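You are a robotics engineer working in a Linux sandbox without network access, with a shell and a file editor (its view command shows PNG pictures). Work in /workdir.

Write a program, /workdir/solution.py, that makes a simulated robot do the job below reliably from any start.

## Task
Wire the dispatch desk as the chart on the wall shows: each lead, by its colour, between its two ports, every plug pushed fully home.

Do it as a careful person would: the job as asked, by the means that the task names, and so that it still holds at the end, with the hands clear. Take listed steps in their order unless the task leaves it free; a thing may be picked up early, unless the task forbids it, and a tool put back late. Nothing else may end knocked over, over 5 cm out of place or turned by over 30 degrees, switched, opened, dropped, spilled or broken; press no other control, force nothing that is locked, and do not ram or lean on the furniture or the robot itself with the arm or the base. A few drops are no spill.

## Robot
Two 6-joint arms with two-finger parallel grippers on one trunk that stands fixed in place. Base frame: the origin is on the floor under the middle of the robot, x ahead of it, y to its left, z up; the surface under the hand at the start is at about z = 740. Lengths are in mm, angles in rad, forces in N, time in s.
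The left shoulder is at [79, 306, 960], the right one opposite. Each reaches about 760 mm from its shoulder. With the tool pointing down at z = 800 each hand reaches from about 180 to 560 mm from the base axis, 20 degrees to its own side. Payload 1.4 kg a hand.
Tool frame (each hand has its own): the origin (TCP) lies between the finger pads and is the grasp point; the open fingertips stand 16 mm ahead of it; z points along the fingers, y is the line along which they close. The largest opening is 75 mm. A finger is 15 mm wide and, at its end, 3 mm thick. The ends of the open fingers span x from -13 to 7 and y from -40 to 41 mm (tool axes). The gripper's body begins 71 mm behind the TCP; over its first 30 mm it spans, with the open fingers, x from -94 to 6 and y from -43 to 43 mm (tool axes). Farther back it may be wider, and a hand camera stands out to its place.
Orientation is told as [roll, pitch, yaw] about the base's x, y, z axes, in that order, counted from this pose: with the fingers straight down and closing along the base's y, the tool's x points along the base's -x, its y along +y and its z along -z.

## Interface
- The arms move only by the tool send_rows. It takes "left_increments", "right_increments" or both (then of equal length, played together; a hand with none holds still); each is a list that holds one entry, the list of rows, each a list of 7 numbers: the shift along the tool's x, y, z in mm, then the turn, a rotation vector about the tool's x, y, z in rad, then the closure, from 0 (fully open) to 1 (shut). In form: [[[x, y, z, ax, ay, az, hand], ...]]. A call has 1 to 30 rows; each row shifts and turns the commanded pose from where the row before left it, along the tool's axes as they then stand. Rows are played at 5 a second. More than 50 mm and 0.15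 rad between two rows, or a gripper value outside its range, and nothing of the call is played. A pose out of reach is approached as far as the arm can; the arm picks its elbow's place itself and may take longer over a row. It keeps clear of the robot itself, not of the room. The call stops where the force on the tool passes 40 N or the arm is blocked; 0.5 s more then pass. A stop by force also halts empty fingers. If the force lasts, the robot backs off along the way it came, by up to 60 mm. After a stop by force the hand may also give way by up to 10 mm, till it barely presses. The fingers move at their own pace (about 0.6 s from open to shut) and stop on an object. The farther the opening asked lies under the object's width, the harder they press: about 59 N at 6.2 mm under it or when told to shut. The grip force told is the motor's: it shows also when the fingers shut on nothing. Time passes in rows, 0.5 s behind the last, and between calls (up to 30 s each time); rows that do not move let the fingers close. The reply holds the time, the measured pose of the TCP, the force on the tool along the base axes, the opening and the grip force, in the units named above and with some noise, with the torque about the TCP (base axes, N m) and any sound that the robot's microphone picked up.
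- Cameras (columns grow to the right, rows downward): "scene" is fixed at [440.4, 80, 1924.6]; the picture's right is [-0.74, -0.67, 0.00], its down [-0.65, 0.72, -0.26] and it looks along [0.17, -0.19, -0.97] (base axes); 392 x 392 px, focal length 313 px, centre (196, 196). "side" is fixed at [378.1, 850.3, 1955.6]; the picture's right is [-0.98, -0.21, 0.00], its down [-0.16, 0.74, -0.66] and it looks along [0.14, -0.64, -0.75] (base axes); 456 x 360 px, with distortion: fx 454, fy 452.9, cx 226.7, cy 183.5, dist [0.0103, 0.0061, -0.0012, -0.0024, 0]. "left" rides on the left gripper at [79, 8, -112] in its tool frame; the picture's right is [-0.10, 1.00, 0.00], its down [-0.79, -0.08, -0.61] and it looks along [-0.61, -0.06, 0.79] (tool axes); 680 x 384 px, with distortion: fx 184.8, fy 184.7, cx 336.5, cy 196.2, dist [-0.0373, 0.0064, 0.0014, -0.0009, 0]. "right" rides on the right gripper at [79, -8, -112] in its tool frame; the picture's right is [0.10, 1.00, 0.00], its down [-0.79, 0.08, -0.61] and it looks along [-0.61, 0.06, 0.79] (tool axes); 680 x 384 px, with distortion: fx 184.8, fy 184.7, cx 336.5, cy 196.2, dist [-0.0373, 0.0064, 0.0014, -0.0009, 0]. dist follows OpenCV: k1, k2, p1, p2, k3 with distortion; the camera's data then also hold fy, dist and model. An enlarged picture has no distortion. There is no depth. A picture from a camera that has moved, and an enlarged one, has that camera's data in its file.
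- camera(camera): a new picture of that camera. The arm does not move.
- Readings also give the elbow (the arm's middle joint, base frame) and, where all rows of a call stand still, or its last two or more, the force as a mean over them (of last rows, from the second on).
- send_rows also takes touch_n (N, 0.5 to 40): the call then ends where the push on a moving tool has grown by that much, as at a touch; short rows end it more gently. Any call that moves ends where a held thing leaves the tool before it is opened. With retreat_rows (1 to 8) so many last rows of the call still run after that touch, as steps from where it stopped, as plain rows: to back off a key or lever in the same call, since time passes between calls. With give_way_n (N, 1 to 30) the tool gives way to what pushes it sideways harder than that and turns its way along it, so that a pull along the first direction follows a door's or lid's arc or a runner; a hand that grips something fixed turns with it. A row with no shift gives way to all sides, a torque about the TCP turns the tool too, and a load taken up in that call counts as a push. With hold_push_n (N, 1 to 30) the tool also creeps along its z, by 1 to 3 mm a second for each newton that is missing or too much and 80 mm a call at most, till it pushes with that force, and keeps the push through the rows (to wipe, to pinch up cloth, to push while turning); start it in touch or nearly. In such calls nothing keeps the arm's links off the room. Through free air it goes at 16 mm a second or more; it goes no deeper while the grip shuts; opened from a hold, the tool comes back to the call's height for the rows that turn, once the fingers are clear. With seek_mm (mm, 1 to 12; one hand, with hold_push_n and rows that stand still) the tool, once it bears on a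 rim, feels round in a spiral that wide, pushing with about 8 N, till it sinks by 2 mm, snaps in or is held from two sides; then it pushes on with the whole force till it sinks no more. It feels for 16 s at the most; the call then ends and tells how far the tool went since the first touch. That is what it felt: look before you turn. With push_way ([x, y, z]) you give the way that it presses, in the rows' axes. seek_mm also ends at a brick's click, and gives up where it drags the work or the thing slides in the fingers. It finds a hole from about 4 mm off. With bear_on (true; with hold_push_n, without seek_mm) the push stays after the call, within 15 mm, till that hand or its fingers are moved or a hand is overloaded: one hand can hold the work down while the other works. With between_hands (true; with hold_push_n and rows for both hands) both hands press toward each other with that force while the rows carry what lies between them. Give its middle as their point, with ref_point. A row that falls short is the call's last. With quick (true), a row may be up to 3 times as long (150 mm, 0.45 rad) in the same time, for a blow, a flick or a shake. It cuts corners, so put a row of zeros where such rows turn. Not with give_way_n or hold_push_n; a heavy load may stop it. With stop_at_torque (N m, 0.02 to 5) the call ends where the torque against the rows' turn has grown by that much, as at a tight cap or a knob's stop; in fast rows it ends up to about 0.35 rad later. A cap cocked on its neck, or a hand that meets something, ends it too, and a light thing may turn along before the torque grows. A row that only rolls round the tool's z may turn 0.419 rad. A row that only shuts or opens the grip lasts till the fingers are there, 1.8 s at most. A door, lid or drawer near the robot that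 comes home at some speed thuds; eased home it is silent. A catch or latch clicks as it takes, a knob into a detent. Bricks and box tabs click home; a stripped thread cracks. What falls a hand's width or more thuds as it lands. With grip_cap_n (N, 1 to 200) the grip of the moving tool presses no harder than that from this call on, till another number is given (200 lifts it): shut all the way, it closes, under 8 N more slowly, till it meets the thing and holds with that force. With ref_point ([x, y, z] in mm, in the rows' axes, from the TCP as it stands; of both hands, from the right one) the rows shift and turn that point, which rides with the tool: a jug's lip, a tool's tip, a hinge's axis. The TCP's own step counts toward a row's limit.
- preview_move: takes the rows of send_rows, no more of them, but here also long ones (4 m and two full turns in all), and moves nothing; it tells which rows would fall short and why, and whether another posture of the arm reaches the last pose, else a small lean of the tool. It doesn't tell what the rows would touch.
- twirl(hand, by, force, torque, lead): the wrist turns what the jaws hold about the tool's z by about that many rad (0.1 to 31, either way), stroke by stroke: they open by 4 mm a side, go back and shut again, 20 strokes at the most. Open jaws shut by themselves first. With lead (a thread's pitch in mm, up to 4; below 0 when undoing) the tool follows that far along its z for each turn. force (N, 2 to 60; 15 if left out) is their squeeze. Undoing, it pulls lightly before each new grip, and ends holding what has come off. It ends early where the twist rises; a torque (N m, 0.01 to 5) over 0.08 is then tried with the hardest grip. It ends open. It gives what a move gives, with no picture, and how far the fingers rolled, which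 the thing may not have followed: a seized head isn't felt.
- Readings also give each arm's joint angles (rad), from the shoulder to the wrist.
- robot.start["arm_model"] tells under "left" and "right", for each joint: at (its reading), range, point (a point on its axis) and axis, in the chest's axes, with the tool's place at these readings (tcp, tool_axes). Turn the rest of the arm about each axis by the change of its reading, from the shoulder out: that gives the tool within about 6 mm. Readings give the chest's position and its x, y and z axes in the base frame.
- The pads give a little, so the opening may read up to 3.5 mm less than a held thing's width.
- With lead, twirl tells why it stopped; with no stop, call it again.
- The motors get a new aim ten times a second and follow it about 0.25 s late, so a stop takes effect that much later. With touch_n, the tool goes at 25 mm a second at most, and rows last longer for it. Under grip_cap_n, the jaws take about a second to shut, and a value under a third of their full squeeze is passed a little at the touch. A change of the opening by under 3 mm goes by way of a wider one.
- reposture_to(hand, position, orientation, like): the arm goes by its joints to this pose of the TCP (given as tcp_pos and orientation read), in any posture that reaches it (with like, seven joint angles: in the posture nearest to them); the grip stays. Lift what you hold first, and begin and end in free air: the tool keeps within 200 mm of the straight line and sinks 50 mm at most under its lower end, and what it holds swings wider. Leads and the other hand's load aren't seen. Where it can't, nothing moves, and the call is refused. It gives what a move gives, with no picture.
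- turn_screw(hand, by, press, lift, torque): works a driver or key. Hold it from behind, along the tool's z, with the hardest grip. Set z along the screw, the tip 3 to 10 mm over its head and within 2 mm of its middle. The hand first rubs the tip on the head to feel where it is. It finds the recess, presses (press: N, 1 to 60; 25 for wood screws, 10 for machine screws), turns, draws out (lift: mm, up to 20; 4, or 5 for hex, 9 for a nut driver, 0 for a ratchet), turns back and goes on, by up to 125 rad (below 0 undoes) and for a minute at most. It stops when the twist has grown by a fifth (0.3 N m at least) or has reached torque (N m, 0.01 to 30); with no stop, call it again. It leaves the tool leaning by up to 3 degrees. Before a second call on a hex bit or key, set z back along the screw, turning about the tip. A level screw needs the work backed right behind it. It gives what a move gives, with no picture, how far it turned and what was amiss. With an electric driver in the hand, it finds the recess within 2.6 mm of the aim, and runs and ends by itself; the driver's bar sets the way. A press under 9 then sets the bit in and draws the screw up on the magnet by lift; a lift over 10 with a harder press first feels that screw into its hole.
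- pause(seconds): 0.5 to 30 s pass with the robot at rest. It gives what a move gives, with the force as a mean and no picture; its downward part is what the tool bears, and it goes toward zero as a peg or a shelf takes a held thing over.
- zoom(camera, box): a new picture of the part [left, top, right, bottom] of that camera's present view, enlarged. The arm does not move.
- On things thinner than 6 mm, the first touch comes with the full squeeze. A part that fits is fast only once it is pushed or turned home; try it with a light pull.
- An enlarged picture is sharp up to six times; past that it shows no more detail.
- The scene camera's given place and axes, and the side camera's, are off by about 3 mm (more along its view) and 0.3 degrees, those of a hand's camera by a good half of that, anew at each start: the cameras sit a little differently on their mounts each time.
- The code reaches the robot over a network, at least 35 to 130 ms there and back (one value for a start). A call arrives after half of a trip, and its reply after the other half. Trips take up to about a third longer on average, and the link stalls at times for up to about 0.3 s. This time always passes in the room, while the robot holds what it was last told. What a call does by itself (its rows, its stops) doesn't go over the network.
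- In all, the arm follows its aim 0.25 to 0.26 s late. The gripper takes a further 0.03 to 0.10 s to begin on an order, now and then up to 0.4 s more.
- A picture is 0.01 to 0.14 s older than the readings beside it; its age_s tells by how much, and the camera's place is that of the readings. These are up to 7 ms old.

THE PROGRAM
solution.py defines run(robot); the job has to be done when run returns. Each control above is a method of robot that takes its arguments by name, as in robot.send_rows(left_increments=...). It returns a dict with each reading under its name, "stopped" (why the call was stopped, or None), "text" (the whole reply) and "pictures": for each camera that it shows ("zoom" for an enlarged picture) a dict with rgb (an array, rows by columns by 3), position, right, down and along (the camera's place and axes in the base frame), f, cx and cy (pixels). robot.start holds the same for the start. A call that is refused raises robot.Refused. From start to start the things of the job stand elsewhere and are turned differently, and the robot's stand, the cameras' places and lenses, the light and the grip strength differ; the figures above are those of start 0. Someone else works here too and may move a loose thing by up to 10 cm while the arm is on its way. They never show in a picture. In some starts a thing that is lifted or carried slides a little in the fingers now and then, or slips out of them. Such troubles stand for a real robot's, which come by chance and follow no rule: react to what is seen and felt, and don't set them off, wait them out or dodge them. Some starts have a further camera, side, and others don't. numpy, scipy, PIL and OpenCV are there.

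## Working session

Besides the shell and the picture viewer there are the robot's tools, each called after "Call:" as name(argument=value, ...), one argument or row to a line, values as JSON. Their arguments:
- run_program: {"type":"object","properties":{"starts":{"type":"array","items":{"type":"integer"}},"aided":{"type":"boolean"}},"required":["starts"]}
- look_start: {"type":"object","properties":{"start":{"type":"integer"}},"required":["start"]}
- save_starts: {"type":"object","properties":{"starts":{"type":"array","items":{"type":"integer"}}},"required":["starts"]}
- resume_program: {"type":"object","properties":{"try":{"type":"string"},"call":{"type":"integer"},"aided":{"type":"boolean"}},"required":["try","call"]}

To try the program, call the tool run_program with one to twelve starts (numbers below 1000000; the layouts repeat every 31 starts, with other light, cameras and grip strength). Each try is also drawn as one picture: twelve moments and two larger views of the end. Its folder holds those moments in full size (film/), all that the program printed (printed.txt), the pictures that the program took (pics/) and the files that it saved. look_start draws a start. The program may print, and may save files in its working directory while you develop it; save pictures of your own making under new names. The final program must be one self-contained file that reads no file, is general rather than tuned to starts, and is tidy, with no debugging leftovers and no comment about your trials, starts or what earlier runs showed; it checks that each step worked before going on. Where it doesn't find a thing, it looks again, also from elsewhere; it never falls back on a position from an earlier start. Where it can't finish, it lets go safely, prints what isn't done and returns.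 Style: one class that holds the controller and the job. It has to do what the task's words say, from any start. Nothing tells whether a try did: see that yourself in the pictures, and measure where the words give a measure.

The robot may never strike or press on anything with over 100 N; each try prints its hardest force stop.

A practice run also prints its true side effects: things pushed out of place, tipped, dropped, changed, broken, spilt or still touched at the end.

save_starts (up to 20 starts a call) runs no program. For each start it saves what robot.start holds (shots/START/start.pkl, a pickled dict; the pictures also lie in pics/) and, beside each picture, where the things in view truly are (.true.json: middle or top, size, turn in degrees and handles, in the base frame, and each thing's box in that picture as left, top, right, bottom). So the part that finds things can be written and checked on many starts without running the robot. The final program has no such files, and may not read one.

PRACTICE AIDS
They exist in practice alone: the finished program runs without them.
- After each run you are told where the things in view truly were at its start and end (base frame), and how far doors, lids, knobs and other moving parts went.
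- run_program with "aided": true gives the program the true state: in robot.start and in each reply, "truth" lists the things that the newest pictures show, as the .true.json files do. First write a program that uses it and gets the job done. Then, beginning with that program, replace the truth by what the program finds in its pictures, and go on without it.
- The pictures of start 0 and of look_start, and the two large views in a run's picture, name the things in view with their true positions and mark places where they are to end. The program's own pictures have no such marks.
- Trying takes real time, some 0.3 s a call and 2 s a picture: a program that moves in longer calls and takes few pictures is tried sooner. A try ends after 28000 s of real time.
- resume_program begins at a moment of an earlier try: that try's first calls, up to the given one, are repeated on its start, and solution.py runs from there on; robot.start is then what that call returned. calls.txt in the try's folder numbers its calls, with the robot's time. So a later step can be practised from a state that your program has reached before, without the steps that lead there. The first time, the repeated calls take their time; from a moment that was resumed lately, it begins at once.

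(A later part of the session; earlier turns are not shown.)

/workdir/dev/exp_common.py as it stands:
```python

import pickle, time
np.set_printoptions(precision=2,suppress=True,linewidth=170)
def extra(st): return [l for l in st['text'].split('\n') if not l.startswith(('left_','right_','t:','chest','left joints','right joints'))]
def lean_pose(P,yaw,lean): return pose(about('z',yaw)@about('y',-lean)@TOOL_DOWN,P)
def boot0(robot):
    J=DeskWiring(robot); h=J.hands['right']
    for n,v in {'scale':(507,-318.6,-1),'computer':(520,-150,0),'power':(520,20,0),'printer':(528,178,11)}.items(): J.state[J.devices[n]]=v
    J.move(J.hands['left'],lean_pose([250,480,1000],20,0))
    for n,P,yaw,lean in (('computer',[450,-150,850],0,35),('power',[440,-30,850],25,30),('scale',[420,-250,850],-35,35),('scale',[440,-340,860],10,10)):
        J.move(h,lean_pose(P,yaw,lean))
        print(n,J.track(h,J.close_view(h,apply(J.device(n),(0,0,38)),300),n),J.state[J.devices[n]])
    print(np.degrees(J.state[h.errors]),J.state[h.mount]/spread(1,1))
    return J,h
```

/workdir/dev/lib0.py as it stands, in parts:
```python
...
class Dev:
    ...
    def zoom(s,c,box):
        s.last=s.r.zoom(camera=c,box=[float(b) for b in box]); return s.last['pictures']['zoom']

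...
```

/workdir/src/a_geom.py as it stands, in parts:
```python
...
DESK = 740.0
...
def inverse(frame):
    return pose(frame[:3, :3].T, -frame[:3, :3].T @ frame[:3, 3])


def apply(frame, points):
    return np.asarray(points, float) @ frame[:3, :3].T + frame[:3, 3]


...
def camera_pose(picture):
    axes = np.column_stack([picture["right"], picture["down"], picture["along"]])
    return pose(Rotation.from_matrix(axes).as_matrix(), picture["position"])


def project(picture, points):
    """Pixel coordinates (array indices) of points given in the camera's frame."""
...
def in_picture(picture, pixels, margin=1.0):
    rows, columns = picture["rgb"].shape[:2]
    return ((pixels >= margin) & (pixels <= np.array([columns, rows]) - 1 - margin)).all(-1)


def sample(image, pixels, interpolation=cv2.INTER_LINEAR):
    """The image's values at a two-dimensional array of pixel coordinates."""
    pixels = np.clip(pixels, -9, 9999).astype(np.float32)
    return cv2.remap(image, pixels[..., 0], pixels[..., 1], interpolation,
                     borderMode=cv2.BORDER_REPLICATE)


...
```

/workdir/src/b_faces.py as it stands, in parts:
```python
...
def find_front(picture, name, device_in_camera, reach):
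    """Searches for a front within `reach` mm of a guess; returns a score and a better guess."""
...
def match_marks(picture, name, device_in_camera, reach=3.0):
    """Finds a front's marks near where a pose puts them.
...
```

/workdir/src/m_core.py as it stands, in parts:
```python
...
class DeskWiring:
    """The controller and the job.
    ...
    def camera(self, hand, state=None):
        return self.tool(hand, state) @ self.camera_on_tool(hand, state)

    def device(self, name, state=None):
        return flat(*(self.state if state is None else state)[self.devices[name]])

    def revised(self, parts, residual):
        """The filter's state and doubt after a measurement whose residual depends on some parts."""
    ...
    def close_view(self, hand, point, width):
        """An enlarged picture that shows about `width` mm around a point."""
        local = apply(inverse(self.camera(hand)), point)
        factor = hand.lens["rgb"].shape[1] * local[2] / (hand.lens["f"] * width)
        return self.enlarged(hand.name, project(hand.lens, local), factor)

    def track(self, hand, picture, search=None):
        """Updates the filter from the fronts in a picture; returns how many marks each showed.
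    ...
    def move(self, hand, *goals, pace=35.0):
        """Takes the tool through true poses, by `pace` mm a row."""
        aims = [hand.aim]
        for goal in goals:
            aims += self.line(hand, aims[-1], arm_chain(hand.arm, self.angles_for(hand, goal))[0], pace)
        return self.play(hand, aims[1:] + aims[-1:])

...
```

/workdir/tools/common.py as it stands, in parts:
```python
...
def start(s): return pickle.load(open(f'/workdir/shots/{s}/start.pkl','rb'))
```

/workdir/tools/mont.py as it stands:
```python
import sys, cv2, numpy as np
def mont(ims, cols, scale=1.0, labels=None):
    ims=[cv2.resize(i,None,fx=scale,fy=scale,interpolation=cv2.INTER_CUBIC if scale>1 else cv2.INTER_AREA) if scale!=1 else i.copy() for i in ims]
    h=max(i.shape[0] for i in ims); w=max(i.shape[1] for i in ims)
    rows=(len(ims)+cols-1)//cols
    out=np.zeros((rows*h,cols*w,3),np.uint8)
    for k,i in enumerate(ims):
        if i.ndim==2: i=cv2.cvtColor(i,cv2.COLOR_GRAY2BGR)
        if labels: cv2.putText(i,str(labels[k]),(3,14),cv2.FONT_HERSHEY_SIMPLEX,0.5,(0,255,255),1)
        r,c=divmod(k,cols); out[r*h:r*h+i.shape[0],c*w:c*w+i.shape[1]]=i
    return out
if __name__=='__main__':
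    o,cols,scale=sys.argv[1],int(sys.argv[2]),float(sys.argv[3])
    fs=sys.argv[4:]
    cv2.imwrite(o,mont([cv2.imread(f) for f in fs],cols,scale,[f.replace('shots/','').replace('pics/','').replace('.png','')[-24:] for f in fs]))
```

```bash
cd /workdir && cat tools/common.py tools/t7.py tools/t8.py; ls runs runs/007_start0 runs/005_start0 shots/0 shots/0/pics; cat shots/0/pics/000_scene.true.json | head -c 3000
```

```text
import json,glob,pickle,numpy as np,cv2,sys
sys.path.insert(0,'/workdir/tools'); sys.path.insert(0,'/workdir')
from mont import mont
np.set_printoptions(precision=3,suppress=True,linewidth=170)
def loadpic(f):
    f=f.replace('.png','').replace('.json','')
    p=json.load(open(f+'.json'))
    for k in ('position','right','down','along'): p[k]=np.array(p[k])
    p['rgb']=cv2.imread(f+'.png')[:,:,::-1].copy()
    return p
def proj(p,X):
    d=np.asarray(X,float)-p['position']
    z=d@p['along']; x=d@p['right']/z; y=d@p['down']/z
    if 'dist' in p:
        k1,k2,p1,p2,k3=p['dist']; r2=x*x+y*y
        g=1+k1*r2+k2*r2*r2+k3*r2**3
        x,y=x*g+2*p1*x*y+p2*(r2+2*x*x), y*g+p1*(r2+2*y*y)+2*p2*x*y
    return np.stack([p['cx']+p['f']*x,p['cy']+p.get('fy',p['f'])*y],-1)
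def rect(p,O,U,V,w,h):
    i,j=np.meshgrid(np.arange(w),np.arange(h))
    X=np.array(O)+i[...,None]*np.array(U)+j[...,None]*np.array(V)
    uv=(proj(p,X)-0.5).astype(np.float32)
    return cv2.remap(p['rgb'],uv[...,0],uv[...,1],cv2.INTER_CUBIC)
def truth(s):
    T={}
    for f in glob.glob(f'/workdir/shots/{s}/pics/*.true.json'):
        for t in json.load(open(f))['things']:
            T[(t['name'],tuple(t['centre']))]=t
    return list(T.values())
def start(s): return pickle.load(open(f'/workdir/shots/{s}/start.pkl','rb'))
from common import *
exec(open('src/a_geom.py').read()); exec(open('src/b_faces.py').read())
from scipy.optimize import least_squares
log=pickle.load(open('runs/005_start0/log.pkl','rb'))
D={'scale':flat(507,-318.6,-1),'computer':flat(520,-150,0),'power':flat(520,20,0),'printer':flat(617-90*np.cos(.192),195-90*np.sin(.192),11)}
fit=pickle.load(open('dev/fit.pkl','rb'))
obs=[];C=[]
for k,(i,n,T,X,uv,sd) in enumerate(fit):
    C.append(D[n]@inverse(T)); obs.append((k,i,n,X,uv,sd))
    p=log[i-1][2]
    for m in D:
        G=inverse(C[-1])@D[m]
        if not in_picture(p,project(p,G[:3,3]),20) or pixel_size(p,G).max()>2.2: continue
        if m!=n: sc,G=find_front(p,m,G,10)
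        ok=True
        for reach in (3,2):
            X,uv,sd=match_marks(p,m,G,reach)
            if len(X)<6: ok=False;break
            f=lambda x: np.r_[((project(p,apply(nudged(G,x),X))-uv)/sd[:,None]).ravel(),x/spread(10,3)]
            x,_=solve(f,np.zeros(6),spread(.01,.01),8,2*len(X)); G=nudged(G,x)
        if ok: obs.append((k,i-1,m,X,uv,sd))
print(len(obs))
pickle.dump((obs,C,D),open('dev/obs.pkl','wb'))
from common import *
exec(open('src/a_geom.py').read()); exec(open('src/b_faces.py').read()); exec(open('dev/lib0.py').read())
log=pickle.load(open('runs/005_start0/log.pkl','rb'))
obs,C,D=pickle.load(open('dev/obs.pkl','rb'))
names=list(D); N=len(C)
marks={n:front_drawing(n,4)[1] for n in names}
def grp(n,X):
    px=np.array([p[1] for p in DEVICES[n].ports]); j=np.abs(-X[:,1:2]-px).argmin(1)
    return np.where(X[:,2]<20,8,np.where(X[:,2]>45,4+j,j))
G=[grp(o[2],o[3]) for o in obs]
K=Kin(start(0)['arm_model']['right'],np.array([0,0,960.]))
idx={o[0]:o[1]|1 for o in obs}
B=[];Cr=[]
for k in range(N):
    st,p=log[idx[k]][1:]; q=np.array(st['right_joint angles'])[[0,1,3,4,5,6]]; c=camera_pose(p); Cr.append(c)
    t,R,A,P=K.fk(q); J=np.r_[np.cross(A,c[:3,3]-P).T,A.T]
    ms=[((P[1]+P[2])/2,1.2,1),((P[2]+P[3])/2,0.9,2),(P[4],0.5,3),(t+R@[-40,0,-110],1.0,5)]
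    tau=np.array([sum(m*9.81e-3*np.cross(x-P[j],[0,0,-1])@A[j] for x,m,l in ms if l>=j) for j in range(6)])
    Rt=np.zeros((6,6)); Rt[:3,:3]=R; Rt[3:,3:]=R
    B.append(np.c_[J*np.radians(1),J*tau*np.radians(1),Rt*spread(1,1)])
B=np.array(B); pri=np.r_[np.ones(6)*3,np.ones(6)*.5,1.5,1.5,1.5,.2,.2,.2]
def unpack(x):
    return x[:6*N].reshape(N,6),x[6*N:6*N+16].reshape(4,4),x[6*N+16:6*N+16+72].reshape(4,9,2),x[6*N+88:6*N+92],x[6*N+92:6*N+97],x[6*N+97:]
def res(x,det=False):
    tw,dv,off,vp,g,kin=unpack(x); r=[]
    Ci=[inverse(nudged(C[k],tw[k]*spread(1,1))) for k in range(N)]
    Dn=[nudged(D[n],np.r_[dv[j,:3],0,0,np.radians(dv[j,3])]) for j,n in enumerate(names)]
    for (k,i,n,X,uv,sd),gr in zip(obs,G):
        j=names.index(n); Y=X.copy(); Y[:,1]-=off[j,gr,0]; Y[:,2]+=off[j,gr,1]; Y[gr==8,1]*=1+vp[j]/100; Y*=1+g[4]/100
        p=log[i][2]
        r.append(((project(p,apply(Ci[k]@Dn[j],Y))+(g[:2] if 'dist' in p else g[2:4])-uv)/sd[:,None]).ravel())
    e=np.array([twist_between(nudged(Cr[k],B[k]@kin),inverse(Ci[k]))/spread(1,1) for k in range(N)])
    if det: return e,np.concatenate(r)
    return np.r_[np.concatenate(r),(e/[1.5,1.5,1.5,.4,.4,.4]).ravel(),(dv/np.array([[3,3,3,1],[.01,.01,3,.01],[3,3,3,1],[3,3,3,1]])).ravel(),off.ravel()/0.4,vp/1,g/[1,1,1,1,2],kin/pri]
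n=6*N+97+18; nr=sum(2*len(o[3]) for o in obs)
x,H=solve(res,np.zeros(n),np.ones(n)*0.01,5,nr); sd=np.sqrt(np.diag(np.linalg.inv(H)))
tw,dv,off,vp,g,kin=unpack(x)
print('dv',dv,'vp',vp,'g',g,unpack(sd)[4],'kin',kin,unpack(sd)[5],sep='\n')
for j,nm in enumerate(names): print(nm,off[j].T)
e,r=res(x,True); print(e.std(0),r.std()); print(e)
runs:
003_start0
004_start0
005_start0
006_start0
007_start0

runs/005_start0:
calls.txt
film
film.png
log.pkl
pics
printed.txt
solution.py

runs/007_start0:
calls.txt
film
film.png
log.pkl
pics
printed.txt
solution.py

shots/0:
pics
start.pkl

shots/0/pics:
000_left.json
000_left.png
000_left.true.json
000_right.json
000_right.png
000_right.true.json
000_scene.json
000_scene.png
000_scene.true.json
000_side.json
000_side.png
000_side.true.json
{"time_s": 0.0, "things": [{"name": "white lead", "centre": [298.0, -57.0, 743.0], "corners": [[287.0, 66.0, 745.0], [310.0, -181.0, 745.0], [310.0, -181.0, 745.0], [287.0, 66.0, 745.0]], "top_z": 745.0, "box": [232, 251, 270, 307]}, {"name": "white plug", "centre": [285.0, 87.0, 745.0], "size": [17.0, 10.0, 47.0], "yaw": 5.0, "tilt": 90, "foot_top_z": [740.0, 750.0], "box": [223, 306, 232, 319]}, {"name": "white plug", "centre": [311.0, -201.0, 745.0], "size": [14.0, 10.0, 44.0], "yaw": -175.0, "tilt": 90, "foot_top_z": [740.0, 750.0], "box": [269, 241, 277, 251]}, {"name": "red lead", "centre": [338.0, -163.0, 743.0], "corners": [[319.0, -316.0, 746.0], [319.0, -316.0, 746.0], [358.0, -10.0, 746.0], [358.0, -10.0, 746.0]], "top_z": 746.0, "box": [231, 222, 291, 276]}, {"name": "red plug", "centre": [360.0, 12.0, 746.0], "size": [12.0, 12.0, 48.0], "yaw": -7.0, "tilt": 90, "foot_top_z": [739.0, 753.0], "box": [221, 276, 231, 285]}, {"name": "red plug", "centre": [317.0, -337.0, 746.0], "size": [12.0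, 12.0, 48.0], "yaw": 173.0, "tilt": 90, "foot_top_z": [739.0, 753.0], "box": [290, 214, 299, 222]}, {"name": "yellow lead", "centre": [463.0, -180.0, 743.0], "corners": [[454.0, -56.0, 746.0], [473.0, -304.0, 746.0], [473.0, -304.0, 746.0], [454.0, -56.0, 746.0]], "top_z": 746.0, "box": [219, 198, 257, 249]}, {"name": "yellow plug", "centre": [452.0, -33.0, 746.0], "size": [14.0, 12.0, 51.0], "yaw": 4.0, "tilt": 90, "foot_top_z": [740.0, 752.0], "box": [210, 248, 220, 260]}, {"name": "yellow plug", "centre": [475.0, -327.0, 746.0], "size": [14.0, 12.0, 51.0], "yaw": -176.0, "tilt": 90, "foot_top_z": [740.0, 752.0], "box": [257, 187, 266, 199]}, {"name": "black lead", "centre": [371.0, -199.0, 744.0], "corners": [[300.0, -58.0, 747.0], [386.0, -357.0, 746.0], [386.0, -357.0, 746.0], [300.0, -58.0, 747.0]], "top_z": 747.0, "box": [249, 203, 284, 277]}, {"name": "black plug", "centre": [284.0, -44.0, 746.0], "size": [12.0, 12.0, 48.0], "yaw": 50.0, "tilt": 88, "foot_top_z": [738.0, 755.0], "box": [250, 277, 255, 290]}, {"name": "black plug", "centre": [385.0, -379.0, 746.0], "size": [12.0, 12.0, 48.0], "yaw": 177.0, "tilt": 90, "foot_top_z": [738.0, 754.0]}, {"name": "green lead", "centre": [430.0, -157.0, 742.0], "corners": [[402.0, 70.0, 745.0], [457.0, -385.0, 745.0], [457.0, -385.0, 745.0], [402.0, 70.0, 745.0]], "top_z": 745.0, "box": [207, 186, 274, 285]}, {"name": "green plug", "centre": [399.0, 90.0, 745.0], "size": [14.0, 10.0, 44.0], "yaw": 7.0, "tilt": 90, "foot_top_z": [740.0, 750.0], "box": [199, 284, 208, 295]}, {"name": "green plug", "centre": [460.0, -406.0, 745.0], "size": [17.0, 10.0, 47.0], "yaw": -173.0, "tilt": 90, "foot_top_z": [740.0, 750.0], "box": [273, 176, 281, 186]}, {"name": "brown order box left inner wall", "centre": [395.0, -480.0, 741.0], "handles":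 [[395.0, -464.0, 741.0]], "moves": "turns", "axis": [1.0, 0.0, 0.0], "pivot": [395.0, -504.0, 741.0], "now": -0.0, "shut_open": [90.0, 0.0], "box": [289, 168, 308, 186]}]}
```

```bash
cd /workdir && cat > tools/t11.py <<'EOF'
from common import *
for f in ('a_geom','b_faces','c_arm','m_core'): exec(open(f'src/{f}.py').read())
log=pickle.load(open('runs/005_start0/log.pkl','rb'))
class R: start=start(0)
J=DeskWiring(R); h=J.hands['right']
for n,v in {'scale':(507,-318.6,-1),'computer':(520,-150,0),'power':(520,20,0),'printer':(528,178,11)}.items(): J.state[J.devices[n]]=v
n,st,p=log[1]
J.readings=st
print(n,J.camera(h),camera_pose(p),sep='\n')
g=inverse(J.camera(h))@J.device(n)
sc,g2=find_front(p,n,g,40); print(sc)
print(match_marks(p,n,g2,3.0)[0])
print(J.track(h,p,n))
EOF
python tools/t11.py; head -20 runs/007_start0/printed.txt
```

```text
scale
[[  -0.081    0.34     0.937  307.69 ]
 [   0.995    0.078    0.058 -326.61 ]
 [  -0.053    0.937   -0.345  877.766]
 [   0.       0.       0.       1.   ]]
[[  -0.079    0.292    0.953  316.7  ]
 [   0.995    0.082    0.058 -327.5  ]
 [  -0.061    0.953   -0.297  886.4  ]
 [   0.       0.       0.       1.   ]]
0.46480652689933777
[[  0.     10.567  55.73 ]
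 [  0.      1.106  55.8  ]
 [  0.     -8.567  55.8  ]
 [  0.      1.     38.   ]
 [  0.     -4.     11.   ]
 [  0.    -11.     11.   ]
 [  0.    -18.     11.   ]
 [  0.    -25.     11.   ]
 [  0.    -32.     11.   ]
 [  0.    -39.     11.   ]
 [  0.    -46.     11.   ]]
{}
computer {} [ 520. -150.    0.]
power {} [520.  20.   0.]
scale {} [ 507.  -318.6   -1. ]
scale {} [ 507.  -318.6   -1. ]
[0.   0.   0.   0.   0.   0.   0.   0.   0.   0.   0.   0.   0.   0.2  0.25 0.35 0.2  0.  ] [0. 0. 0. 0. 0. 0.]
int
[[1.33 0.48 0.27 0.34 0.35 0.57]
 [0.83 0.49 0.21 0.42 0.29 0.22]
 [1.77 0.78 0.53 0.55 0.55 0.79]]
[[ 2.35 -0.35 -0.15 -0.15 -0.15  0.15]
 [ 1.29  0.89 -0.21 -0.21 -0.31 -0.01]
 [ 1.76  0.16  0.26  0.26  0.26  0.26]]
tiny
[[1.81 1.31 1.1  0.91 0.55 0.43]
 [0.45 0.36 0.09 0.3  0.26 0.3 ]
 [2.21 1.43 0.55 0.52 0.63 0.47]]
[[ 0.13  0.13  0.13  0.03  0.23 -0.27]
 [-0.06 -0.36 -0.06  0.04  0.44  0.54]
 [ 0.87  0.87  0.57  0.57  0.47 -0.13]]
dith1
```

```bash
cd /workdir && cat >> tools/t11.py <<'EOF'
marks={n:match_marks(p,n,g2,3.0)}
def residual(state):
    from_base = inverse(J.camera(h, state))
    return np.concatenate([((project(p, apply(from_base @ J.device(name, state), places)) - pixels)/ doubt[:, None]).ravel() for name, (places, pixels, doubt) in marks.items()])
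print(residual(J.state))
s,d=J.revised([h.errors,h.mount,h.slack,J.devices[n]],residual)
print(residual(s)); print(s[J.devices[n]],np.sqrt(np.diag(d))[J.devices[n]])
EOF
python tools/t11.py | tail -12
```

```text
 [  0.     -4.     11.   ]
 [  0.    -11.     11.   ]
 [  0.    -18.     11.   ]
 [  0.    -25.     11.   ]
 [  0.    -32.     11.   ]
 [  0.    -39.     11.   ]
 [  0.    -46.     11.   ]]
{}
[-20.933 368.296 -11.325 245.362  -9.871 262.584  -3.948 190.906   5.18  225.338   6.916 205.131   8.468 186.071  10.509 183.6    13.127 198.749  14.824 187.69   14.561
 160.232]
[ 0.155  1.682  0.298 -0.691 -0.314 -1.551 -0.138  0.818 -0.291  0.127 -0.19  -0.588  0.047 -0.8    0.22  -0.581 -0.174  0.112  0.146  0.369  0.226  1.07 ]
[ 507.68  -315.984   -1.198] [ 7.384 10.044  2.261]
```

```bash
cd /workdir && cat > tools/t12.py <<'EOF'
from common import *
for s in range(31):
    st=start(s); p=st['pictures']['scene']
    print(s,np.round(p['position']),np.round(p['along'],2),round(p['f']),'dist' in p,'side' in st['pictures'],np.round(st['left_tcp_pos']),np.round(st['right_tcp_pos']),st['pictures']['left']['f'])
EOF
python tools/t12.py; python tools/mont.py view/sc.png 6 0.85 $(for i in $(seq 0 23); do echo shots/$i/pics/000_scene.png; done)
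```

```text
0 [ 440.   80. 1925.] [ 0.17 -0.19 -0.97] 313 False True [301. 395. 988.] [ 305. -308. 1024.] 184.8
1 [ 354.  310. 1875.] [ 0.25 -0.29 -0.92] 304 False True [ 251.  471. 1033.] [ 307. -125.  989.] 184.8
2 [ 486.  306. 1870.] [ 0.05 -0.31 -0.95] 276 False True [267.  60. 990.] [ 332. -212.  989.] 184.8
3 [ 545. -505. 1875.] [ 0.12  0.31 -0.94] 347 False True [273.   4. 991.] [ 285. -272. 1017.] 184.8
4 [ 581.  130. 1905.] [ 0.   -0.16 -0.99] 286 False True [272.   2. 990.] [ 305. -250.  990.] 184.8
5 [ 474. -295. 1910.] [ 0.05  0.24 -0.97] 290 False True [268.  55. 990.] [ 288. -169.  990.] 184.8
6 [ 505.  -46. 1947.] [ 0.09 -0.09 -0.99] 309 False True [273.  -5. 990.] [ 284. -274. 1030.] 184.8
7 [ 504.  346. 1872.] [ 0.03 -0.29 -0.96] 277 False True [ 257.   91. 1020.] [ 302. -142. 1021.] 184.8
8 [ 546. -344. 1901.] [-0.02  0.21 -0.98] 289 False True [273.   5. 991.] [ 277. -281. 1023.] 184.8
9 [ 490.   78. 1924.] [ 0.06 -0.14 -0.99] 280 False True [265.  63. 990.] [ 331. -276. 1016.] 184.8
10 [ 445. -173. 1934.] [ 0.08  0.06 -0.99] 285 False True [274.   9. 991.] [ 286. -271. 1028.] 184.8
11 [ 410.  419. 1858.] [ 0.12 -0.38 -0.92] 279 False True [274. 446. 988.] [ 306. -132.  989.] 184.8
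12 [ 149. -279. 2244.] [ 0.31  0.18 -0.93] 443 False True [315. 114. 989.] [ 252. -478.  988.] 184.8
13 [ 577.  322. 1902.] [ 0.01 -0.24 -0.97] 286 False True [ 256.   96. 1010.] [ 308. -129.  989.] 184.8
14 [ 555.   38. 1925.] [-0.03 -0.1  -0.99] 281 False True [271.  40. 991.] [ 303. -295.  990.] 184.8
15 [ 550.  294. 1895.] [ 0.03 -0.25 -0.97] 280 False True [ 263.   76. 1015.] [ 307. -131.  989.] 184.8
16 [ 335.  383. 2219.] [ 0.17 -0.33 -0.93] 403 False True [301. 394. 988.] [ 317. -235. 1031.] 184.8
17 [ 546.  262. 1904.] [-0.   -0.16 -0.99] 279 False True [ 284.  178. 1016.] [ 316. -109.  989.] 184.8
18 [ 538. -339. 1852.] [-0.01  0.35 -0.94] 282 False True [308. 126. 990.] [ 310. -122.  990.] 184.8
19 [ 352. -255. 1874.] [ 0.24  0.32 -0.92] 339 False True [301. 141. 990.] [264. -72. 989.] 184.8
20 [ 583.   92. 1930.] [ 0.   -0.13 -0.99] 286 False True [288. 422. 986.] [ 332. -212.  989.] 184.8
21 [ 435. -217. 1924.] [ 0.14  0.09 -0.99] 288 False True [273.  10. 990.] [ 291. -267. 1029.] 184.8
22 [ 559.  241. 1907.] [ 0.02 -0.24 -0.97] 285 False True [290. 423. 989.] [ 288. -170. 1030.] 184.8
23 [ 604.  154. 1919.] [-0.03 -0.1  -0.99] 279 False True [261.  82. 990.] [ 308. -126.  989.] 184.8
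24 [ 564.  160. 1906.] [-0.01 -0.16 -0.99] 274 False True [270.  37. 990.] [ 319. -232.  990.] 184.8
25 [ 594.  -20. 1919.] [-0.01 -0.11 -0.99] 290 False True [272. -19. 990.] [ 293. -360.  990.] 184.8
26 [ 423.  329. 1857.] [ 0.11 -0.35 -0.93] 274 False True [268.  53. 990.] [ 313. -240.  989.] 184.8
27 [ 298.   85. 1913.] [ 0.28 -0.16 -0.95] 349 False True [301. 396. 988.] [ 274. -284.  990.] 184.8
28 [ 506.  289. 1854.] [ 0.08 -0.35 -0.93] 274 False True [ 270.   40. 1012.] [ 344. -284.  990.] 184.8
29 [ 461.  276. 1899.] [ 0.07 -0.26 -0.96] 277 False True [ 263.   73. 1025.] [ 285. -174.  990.] 184.8
30 [ 450.  104. 1920.] [ 0.11 -0.16 -0.98] 291 False True [270.  44. 990.] [ 305. -250. 1028.] 184.8
```

View /workdir/view/sc.png

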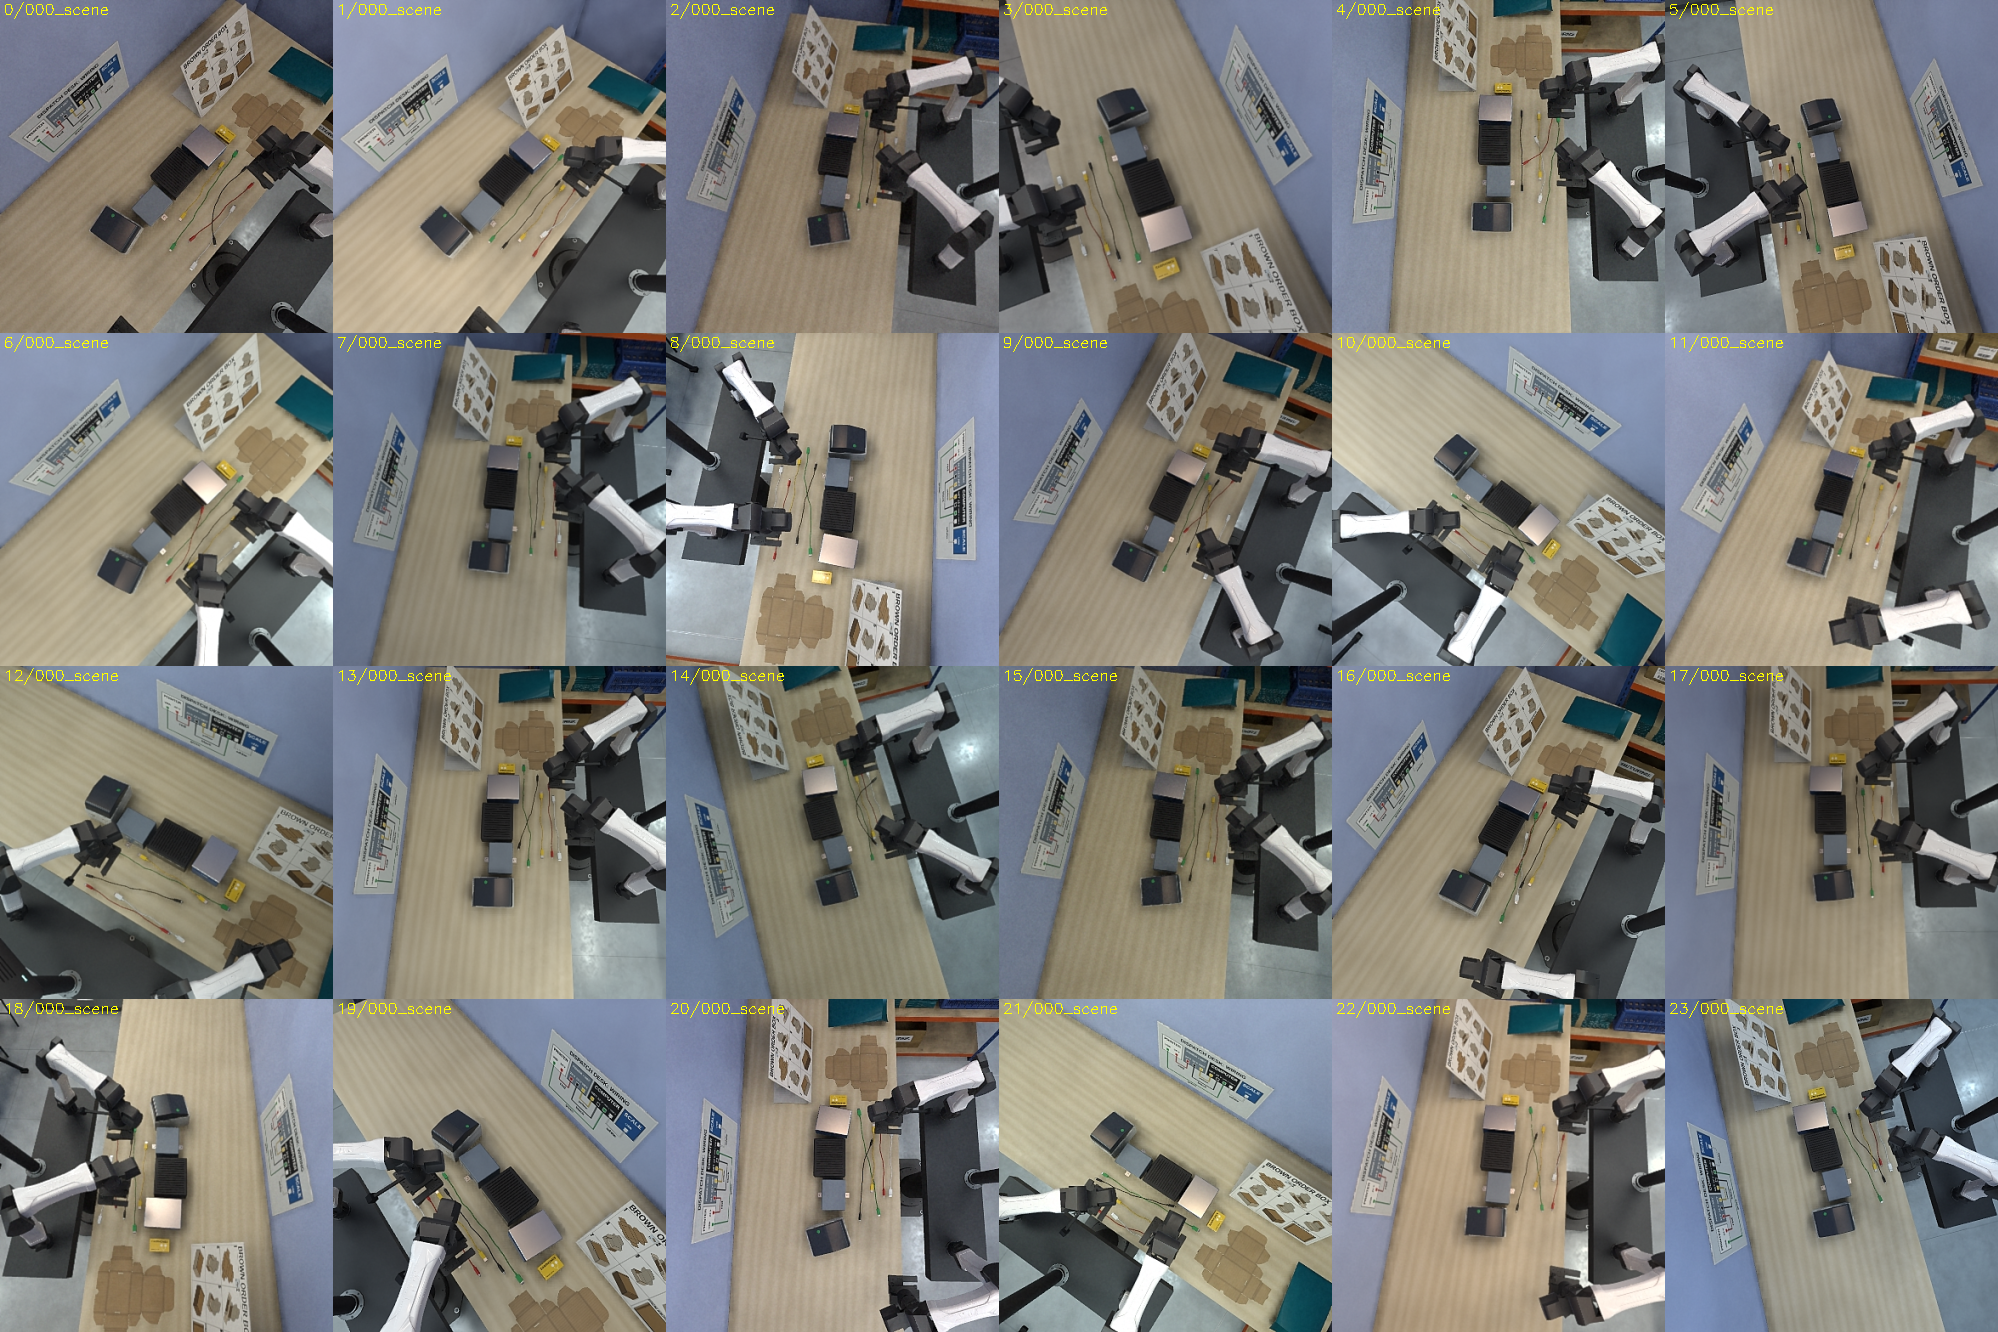

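```bash
cd /workdir && cat > dev/exp2.py <<'EOF'
def run(robot):
    J=DeskWiring(robot); out=[]
    for h in J.hands.values():
        h.closure=0.97
        ok=J.move(h,lean_pose([235,470*h.side,1000],40*h.side,0)); print(ok,extra(J.readings))
    sc=robot.start['pictures']['scene']; C=camera_pose(sc)
    for y in (-320,-30,260):
        loc=apply(inverse(C),(375,y,DESK))
        box=None
        size=np.array([392,392]); f=392*loc[2]/(sc['f']*430); half=size/f/2; mid=np.clip(project(sc,loc),half,size-half)
        r=robot.zoom(camera='scene',box=[int(round(e)) for e in (*(mid-half),*(mid+half))])
        out.append(('scene',None,r['pictures']['zoom'],r.get('truth')))
    for h in J.hands.values():
        ok=J.move(h,lean_pose([350,190*h.side,900],0,38)); print(ok,extra(J.readings))
        out.append((h.name,J.readings,J.close_view(h,(500,190*h.side,778),600),None))
        if h.side<0:
            ok=J.move(h,lean_pose([420,190*h.side,900],0,0)); print(ok,extra(J.readings))
            out.append(('down',J.readings,J.close_view(h,(400,190*h.side,740),500),None))
        ok=J.move(h,lean_pose([235,470*h.side,1000],40*h.side,0))
    pickle.dump((robot.start,out),open('log.pkl','wb'))
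EOF
cat src/a_geom.py src/b_faces.py src/c_arm.py src/m_core.py dev/exp_common.py dev/exp2.py > solution.py
```

```text
(no output)
```

Call:
run_program(
  starts=[1,2,3,4,5,6],
  aided=true,
)

```text
start 1: the program ran to its end; ended at 19 s after 13 calls; force stops 0; side effects: none; picture: runs/008_start1/film.png
truly, at the start (base frame, mm): white lead middle [292.0, -78.0, 743.0]; white plug middle [313.0, 65.0, 746.0], turned -12.0 degrees; white plug middle [289.0, -222.0, 745.0], turned -177.0 degrees; red lead middle [312.0, -20.0, 743.0]; red plug middle [295.0, 155.0, 746.0], turned 5.0 degrees; red plug middle [331.0, -195.0, 746.0], turned -174.0 degrees; yellow lead middle [376.0, -10.0, 743.0]; yellow plug middle [376.0, 137.0, 746.0], turned 0.0 degrees; yellow plug middle [376.0, -157.0, 746.0], turned 180.0 degrees; black lead middle [409.0, 26.0, 743.0]; black plug middle [411.0, 212.0, 746.0], turned -1.0 degrees; black plug middle [405.0, -159.0, 746.0], turned 179.0 degrees; green lead middle [470.0, -23.0, 742.0]; green plug middle [469.0, 227.0, 745.0], turned 0.0 degrees; green plug middle [472.0, -273.0, 745.0], turned -180.0 degrees; brown order box left inner wall middle [395.0, -330.0, 741.0], turned to -0.0 degrees (shut 90.0, open 0.0)
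truly, at the end (base frame, mm): white lead middle [292.0, -78.0, 743.0]; white plug middle [313.0, 65.0, 746.0], turned -12.0 degrees; white plug middle [289.0, -222.0, 745.0], turned -177.0 degrees; red lead middle [312.0, -20.0, 743.0]; red plug middle [295.0, 155.0, 746.0], turned 5.0 degrees; red plug middle [331.0, -195.0, 746.0], turned -174.0 degrees; yellow lead middle [376.0, -10.0, 743.0]; yellow plug middle [376.0, 137.0, 746.0], turned 0.0 degrees; yellow plug middle [376.0, -157.0, 746.0], turned 180.0 degrees; black lead middle [409.0, 26.0, 743.0]; black plug middle [411.0, 212.0, 746.0], turned -1.0 degrees; black plug middle [405.0, -159.0, 746.0], turned 179.0 degrees; green lead middle [470.0, -23.0, 742.0]; green plug middle [469.0, 227.0, 745.0], turned 0.0 degrees; green plug middle [472.0, -273.0, 745.0], turned -180.0 degrees; brown order box front wall middle [324.0, -488.0, 741.0], turned to 0.0 degrees (shut 90.0, open 0.0)
truly, parts that move: brown order box left inner wall turns from 90 (shut) to 0 (open) degrees: -0 at the start, -0 to -0 on the way, -0 at the end; brown order box front wall turns from 90 (shut) to 0 (open) degrees: 0 at the start, 0 to 0 on the way, 0 at the end
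True []
True []
True []
True []
True []

start 2: the program ran to its end; ended at 20 s after 13 calls; force stops 0; side effects: none; picture: runs/008_start2/film.png
truly, at the start (base frame, mm): white lead middle [255.0, -112.0, 743.0]; white plug middle [259.0, 33.0, 745.0], turned -1.0 degrees; white plug middle [252.0, -256.0, 745.0], turned 179.0 degrees; red lead middle [302.0, -137.0, 743.0]; red plug middle [292.0, 38.0, 746.0], turned 4.0 degrees; red plug middle [315.0, -313.0, 746.0], turned -176.0 degrees; yellow lead middle [326.0, -70.0, 743.0]; yellow plug middle [326.0, 77.0, 746.0], turned 0.0 degrees; yellow plug middle [325.0, -218.0, 746.0], turned 180.0 degrees; black lead middle [356.0, -106.0, 743.0]; black plug middle [363.0, 80.0, 746.0], turned -2.0 degrees; black plug middle [348.0, -292.0, 746.0], turned 178.0 degrees; green lead middle [410.0, -139.0, 742.0]; green plug middle [399.0, 110.0, 745.0], turned 2.0 degrees; green plug middle [421.0, -390.0, 745.0], turned -178.0 degrees; postal scale middle [537.0, -269.0, 780.0], turned -89.0 degrees
truly, at the end (base frame, mm): white lead middle [255.0, -112.0, 743.0]; white plug middle [259.0, 33.0, 745.0], turned -1.0 degrees; white plug middle [252.0, -256.0, 745.0], turned 179.0 degrees; red lead middle [302.0, -137.0, 743.0]; red plug middle [292.0, 38.0, 746.0], turned 4.0 degrees; red plug middle [315.0, -313.0, 746.0], turned -176.0 degrees; yellow lead middle [326.0, -70.0, 743.0]; yellow plug middle [326.0, 77.0, 746.0], turned 0.0 degrees; yellow plug middle [325.0, -218.0, 746.0], turned 180.0 degrees; black lead middle [356.0, -106.0, 743.0]; black plug middle [363.0, 80.0, 746.0], turned -2.0 degrees; black plug middle [348.0, -292.0, 746.0], turned 178.0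 degrees; green lead middle [410.0, -139.0, 742.0]; green plug middle [399.0, 110.0, 745.0], turned 2.0 degrees; green plug middle [421.0, -390.0, 745.0], turned -178.0 degrees; brown order box left front ear middle [276.0, -493.0, 741.0], turned to -0.0 degrees (shut 90.0, open 0.0)
truly, parts that move: brown order box left front ear turns from 90 (shut) to 0 (open) degrees: -0 at the start, -0 to -0 on the way, -0 at the end
True []
True []
True []
True []
True []

start 3: the program ran to its end; ended at 19 s after 13 calls; force stops 0; side effects: none; picture: runs/008_start3/film.png
truly, at the start (base frame, mm): white lead middle [285.0, -188.0, 743.0]; white plug middle [276.0, -43.0, 745.0], turned 4.0 degrees; white plug middle [294.0, -333.0, 745.0], turned -176.0 degrees; red lead middle [351.0, -279.0, 743.0]; red plug middle [335.0, -104.0, 746.0], turned 6.0 degrees; red plug middle [369.0, -454.0, 746.0], turned -174.0 degrees; yellow lead middle [376.0, -210.0, 743.0]; yellow plug middle [376.0, -63.0, 746.0], turned 0.0 degrees; yellow plug middle [376.0, -357.0, 746.0], turned 180.0 degrees; black lead middle [408.0, -210.0, 743.0]; black plug middle [407.0, -24.0, 746.0], turned 0.0 degrees; black plug middle [407.0, -396.0, 746.0], turned 180.0 degrees; green lead middle [475.0, -176.0, 742.0]; green plug middle [479.0, 73.0, 745.0], turned -1.0 degrees; green plug middle [471.0, -427.0, 745.0], turned 179.0 degrees; thermal printer middle [605.0, 136.0, 808.0], turned -83.0 degrees
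truly, at the end (base frame, mm): white lead middle [285.0, -188.0, 743.0]; white plug middle [276.0, -43.0, 745.0], turned 4.0 degrees; white plug middle [294.0, -333.0, 745.0], turned -176.0 degrees; red lead middle [351.0, -279.0, 743.0]; red plug middle [335.0, -104.0, 746.0], turned 6.0 degrees; red plug middle [369.0, -454.0, 746.0], turned -174.0 degrees; yellow lead middle [376.0, -210.0, 743.0]; yellow plug middle [376.0, -63.0, 746.0], turned 0.0 degrees; yellow plug middle [376.0, -357.0, 746.0], turned 180.0 degrees; black lead middle [408.0, -210.0, 743.0]; black plug middle [407.0, -24.0, 746.0], turned 0.0 degrees; black plug middle [407.0, -396.0, 746.0], turned 180.0 degrees; green lead middle [475.0, -176.0, 742.0]; green plug middle [479.0, 73.0, 745.0], turned -1.0 degrees; green plug middle [471.0, -427.0, 745.0], turned 179.0 degrees; brown order box left front ear middle [326.0, -593.0, 741.0], turned to -0.0 degrees (shut 90.0, open 0.0)
truly, parts that move: brown order box left inner wall turns from 90 (shut) to 0 (open) degrees: -0 at the start, -0 to -0 on the way, -0 at the end; brown order box left front ear turns from 90 (shut) to 0 (open) degrees: -0 at the start, -0 to -0 on the way, -0 at the end
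True []
True []
True []
True []
True []

start 4: the program ran to its end; ended at 19 s after 13 calls; force stops 0; side effects: none; picture: runs/008_start4/film.png
truly, at the start (base frame, mm): white lead middle [364.0, -45.0, 744.0]; white plug middle [378.0, 98.0, 745.0], turned -13.0 degrees; white plug middle [390.0, -185.0, 747.0], turned -159.0 degrees; red lead middle [343.0, -202.0, 745.0]; red plug middle [445.0, -72.0, 746.0], turned -56.0 degrees; red plug middle [303.0, -370.0, 746.0], turned 175.0 degrees; yellow lead middle [376.0, -160.0, 743.0]; yellow plug middle [376.0, -12.0, 746.0], turned 0.0 degrees; yellow plug middle [376.0, -307.0, 746.0], turned -180.0 degrees; black lead middle [464.0, -134.0, 743.0]; black plug middle [463.0, 52.0, 746.0], turned 0.0 degrees; black plug middle [462.0, -320.0, 746.0], turned 180.0 degrees; green lead middle [315.0, -48.0, 742.0]; green plug middle [360.0, 197.0, 745.0], turned -8.0 degrees; green plug middle [280.0, -294.0, 745.0], turned -176.0 degrees; brown order box left inner wall middle [395.0, -480.0, 741.0], turned to -0.0 degrees (shut 90.0, open 0.0)
truly, at the end (base frame, mm): white lead middle [364.0, -45.0, 744.0]; white plug middle [378.0, 98.0, 745.0], turned -13.0 degrees; white plug middle [390.0, -185.0, 747.0], turned -159.0 degrees; red lead middle [343.0, -202.0, 745.0]; red plug middle [445.0, -72.0, 746.0], turned -56.0 degrees; red plug middle [303.0, -370.0, 746.0], turned 175.0 degrees; yellow lead middle [376.0, -160.0, 743.0]; yellow plug middle [376.0, -12.0, 746.0], turned 0.0 degrees; yellow plug middle [376.0, -307.0, 746.0], turned -180.0 degrees; black lead middle [464.0, -134.0, 743.0]; black plug middle [463.0, 52.0, 746.0], turned 0.0 degrees; black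 plug middle [462.0, -320.0, 746.0], turned 180.0 degrees; green lead middle [315.0, -48.0, 742.0]; green plug middle [360.0, 197.0, 745.0], turned -8.0 degrees; green plug middle [280.0, -294.0, 745.0], turned -176.0 degrees; brown order box left front ear middle [326.0, -543.0, 741.0], turned to -0.0 degrees (shut 90.0, open 0.0)
truly, parts that move: brown order box left inner wall turns from 90 (shut) to 0 (open) degrees: -0 at the start, -0 to -0 on the way, -0 at the end; brown order box left front ear turns from 90 (shut) to 0 (open) degrees: -0 at the start, -0 to -0 on the way, -0 at the end
True []
True []
True []
True []
True []

start 5: the program ran to its end; ended at 19 s after 13 calls; force stops 0; side effects: none; picture: runs/008_start5/film.png
truly, at the start (base frame, mm): white lead middle [254.0, -72.0, 743.0]; white plug middle [250.0, 74.0, 745.0], turned 2.0 degrees; white plug middle [250.0, -216.0, 745.0], turned 176.0 degrees; red lead middle [275.0, -124.0, 743.0]; red plug middle [291.0, 51.0, 746.0], turned -5.0 degrees; red plug middle [259.0, -298.0, 746.0], turned 170.0 degrees; yellow lead middle [326.0, -110.0, 743.0]; yellow plug middle [326.0, 38.0, 746.0], turned 0.0 degrees; yellow plug middle [326.0, -257.0, 746.0], turned -180.0 degrees; black lead middle [360.0, -112.0, 743.0]; black plug middle [357.0, 74.0, 746.0], turned 1.0 degrees; black plug middle [360.0, -298.0, 746.0], turned -179.0 degrees; green lead middle [398.0, -111.0, 742.0]; green plug middle [402.0, 138.0, 745.0], turned -1.0 degrees; green plug middle [395.0, -361.0, 745.0], turned 179.0 degrees; small computer middle [545.0, -100.0, 776.0], turned -90.0 degrees
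truly, at the end (base frame, mm): white lead middle [254.0, -72.0, 743.0]; white plug middle [250.0, 74.0, 745.0], turned 2.0 degrees; white plug middle [250.0, -216.0, 745.0], turned 176.0 degrees; red lead middle [275.0, -124.0, 743.0]; red plug middle [291.0, 51.0, 746.0], turned -5.0 degrees; red plug middle [259.0, -298.0, 746.0], turned 170.0 degrees; yellow lead middle [326.0, -110.0, 743.0]; yellow plug middle [326.0, 38.0, 746.0], turned 0.0 degrees; yellow plug middle [326.0, -257.0, 746.0], turned -180.0 degrees; black lead middle [360.0, -112.0, 743.0]; black plug middle [357.0, 74.0, 746.0], turned 1.0 degrees; black plug middle [360.0, -298.0, 746.0], turned -179.0 degrees; green lead middle [398.0, -111.0, 742.0]; green plug middle [402.0, 138.0, 745.0], turned -1.0 degrees; green plug middle [395.0, -361.0, 745.0], turned 179.0 degrees; brown order box left front ear middle [276.0, -493.0, 741.0], turned to -0.0 degrees (shut 90.0, open 0.0)
truly, parts that move: brown order box left front ear turns from 90 (shut) to 0 (open) degrees: -0 at the start, -0 to -0 on the way, -0 at the end
True []
True []
True []
True []
True []

start 6: the program ran to its end; ended at 19 s after 13 calls; force stops 0; side effects: none; picture: runs/008_start6/film.png
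truly, at the start (base frame, mm): white lead middle [240.0, -80.0, 743.0]; white plug middle [242.0, 66.0, 745.0], turned -1.0 degrees; white plug middle [239.0, -224.0, 745.0], turned 179.0 degrees; red lead middle [393.0, -74.0, 744.0]; red plug middle [356.0, 96.0, 746.0], turned 4.0 degrees; red plug middle [459.0, -237.0, 746.0], turned -153.0 degrees; yellow lead middle [326.0, -160.0, 743.0]; yellow plug middle [325.0, -13.0, 746.0], turned 2.0 degrees; yellow plug middle [326.0, -307.0, 746.0], turned 180.0 degrees; black lead middle [363.0, -179.0, 743.0]; black plug middle [338.0, 5.0, 746.0], turned 14.0 degrees; black plug middle [367.0, -364.0, 746.0], turned -180.0 degrees; green lead middle [419.0, -213.0, 742.0]; green plug middle [406.0, 36.0, 745.0], turned 3.0 degrees; green plug middle [429.0, -463.0, 745.0], turned -177.0 degrees; brown order box left inner wall middle [345.0, -480.0, 741.0], turned to -0.0 degrees (shut 90.0, open 0.0)
truly, at the end (base frame, mm): white lead middle [240.0, -80.0, 743.0]; white plug middle [242.0, 66.0, 745.0], turned -1.0 degrees; white plug middle [239.0, -224.0, 745.0], turned 179.0 degrees; red lead middle [393.0, -74.0, 744.0]; red plug middle [356.0, 96.0, 746.0], turned 4.0 degrees; red plug middle [459.0, -237.0, 746.0], turned -153.0 degrees; yellow lead middle [326.0, -160.0, 743.0]; yellow plug middle [325.0, -13.0, 746.0], turned 2.0 degrees; yellow plug middle [326.0, -307.0, 746.0], turned 180.0 degrees; black lead middle [363.0, -179.0, 743.0]; black plug middle [338.0, 5.0, 746.0], turned 14.0 degrees; black plug middle [367.0, -364.0, 746.0], turned -180.0 degrees; green lead middle [419.0, -213.0, 742.0]; green plug middle [406.0, 36.0, 745.0], turned 3.0 degrees; green plug middle [429.0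, -463.0, 745.0], turned -177.0 degrees; brown order box left front ear middle [276.0, -543.0, 741.0], turned to -0.0 degrees (shut 90.0, open 0.0)
truly, parts that move: brown order box left inner wall turns from 90 (shut) to 0 (open) degrees: -0 at the start, -0 to -0 on the way, -0 at the end; brown order box left front ear turns from 90 (shut) to 0 (open) degrees: -0 at the start, -0 to -0 on the way, -0 at the end
True []
True []
True []
True []
True []
```

```bash
ls /workdir/runs
```

```text
003_start0
004_start0
005_start0
006_start0
007_start0
008_start1
008_start2
008_start3
008_start4
008_start5
008_start6
```

```bash
cd /workdir && for s in 1 2 3 4 5 6; do ls -l --time-style=full-iso runs/008_start$s runs/008_start$s/pics | awk '{print $7,$9}' | grep -v json | cut -c1-8,19- | tr '\n' ' '; echo; echo; done
cat > tools/t13.py <<'EOF'
from common import *
for f in ('a_geom','b_faces','c_arm','m_core'): exec(open(f'src/{f}.py').read())
rows=[]
for s in range(1,7):
    st,out=pickle.load(open(f'runs/008_start{s}/log.pkl','rb'))
    yy,xx=np.meshgrid(np.arange(450,-520,-1.),np.arange(600,180,-1.))
    X=np.stack([xx,yy,xx*0+746],-1); im=np.zeros(X.shape,np.uint8)
    for k,_,p,t in out[:3]:
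        px=project(p,apply(inverse(camera_pose(p)),X)); m=in_picture(p,px); im[m]=sample(p['rgb'],px,cv2.INTER_CUBIC)[m]
    rows.append(im)
cv2.imwrite('view/o.png',np.vstack([np.hstack(rows[i:i+2]) for i in (0,2,4)])[...,::-1])
rows=[]
for s in range(1,7):
    st,out=pickle.load(open(f'runs/008_start{s}/log.pkl','rb'))
    rows.append(np.hstack([o[2]['rgb'][::-1,::-1][:380] for o in out[3:]]))
cv2.imwrite('view/h.png',np.vstack(rows[:4])[...,::-1])
EOF
python tools/t13.py
```

```text
    00:00:00 calls.txt 21:59:19 film 00:00:00 film.png 21:59:12 log.pkl 21:59:10 pics 21:59:09 printed.txt 21:58:48 solution.py       00:00:00 000_left.png 00:00:00 000_right.png 00:00:00 000_scene.png 00:00:00 000_side.png 00:00:00 003_zoom.png 00:00:00 005_zoom.png 00:00:00 006_zoom.png 00:00:00 008_zoom.png 00:00:00 012_zoom.png 00:00:00 014_zoom.png 

    00:00:00 calls.txt 21:59:45 film 00:00:00 film.png 21:59:39 log.pkl 21:59:36 pics 21:59:35 printed.txt 21:59:18 solution.py       00:00:00 000_left.png 00:00:00 000_right.png 00:00:00 000_scene.png 00:00:00 000_side.png 00:00:00 004_zoom.png 00:00:00 005_zoom.png 00:00:00 006_zoom.png 00:00:00 008_zoom.png 00:00:00 012_zoom.png 00:00:00 014_zoom.png 

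    00:00:00 calls.txt 21:59:18 film 00:00:00 film.png 21:59:11 log.pkl 21:59:09 pics 21:59:07 printed.txt 21:58:48 solution.py       00:00:00 000_left.png 00:00:00 000_right.png 00:00:00 000_scene.png 00:00:00 000_side.png 00:00:00 004_zoom.png 00:00:00 005_zoom.png 00:00:00 006_zoom.png 00:00:00 008_zoom.png 00:00:00 012_zoom.png 00:00:00 014_zoom.png 

    00:00:00 calls.txt 21:59:17 film 00:00:00 film.png 21:59:10 log.pkl 21:59:08 pics 21:59:07 printed.txt 21:58:49 solution.py       00:00:00 000_left.png 00:00:00 000_right.png 00:00:00 000_scene.png 00:00:00 000_side.png 00:00:00 004_zoom.png 00:00:00 005_zoom.png 00:00:00 006_zoom.png 00:00:00 008_zoom.png 00:00:00 012_zoom.png 00:00:00 014_zoom.png 

    00:00:00 calls.txt 21:59:47 film 00:00:00 film.png 21:59:41 log.pkl 21:59:39 pics 21:59:38 printed.txt 21:59:20 solution.py       00:00:00 000_left.png 00:00:00 000_right.png 00:00:00 000_scene.png 00:00:00 000_side.png 00:00:00 004_zoom.png 00:00:00 005_zoom.png 00:00:00 006_zoom.png 00:00:00 008_zoom.png 00:00:00 012_zoom.png 00:00:00 014_zoom.png 

    00:00:00 calls.txt 21:59:20 film 00:00:00 film.png 21:59:14 log.pkl 21:59:11 pics 21:59:10 printed.txt 21:58:48 solution.py       00:00:00 000_left.png 00:00:00 000_right.png 00:00:00 000_scene.png 00:00:00 000_side.png 00:00:00 004_zoom.png 00:00:00 005_zoom.png 00:00:00 006_zoom.png 00:00:00 008_zoom.png 00:00:00 012_zoom.png 00:00:00 014_zoom.png 
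```

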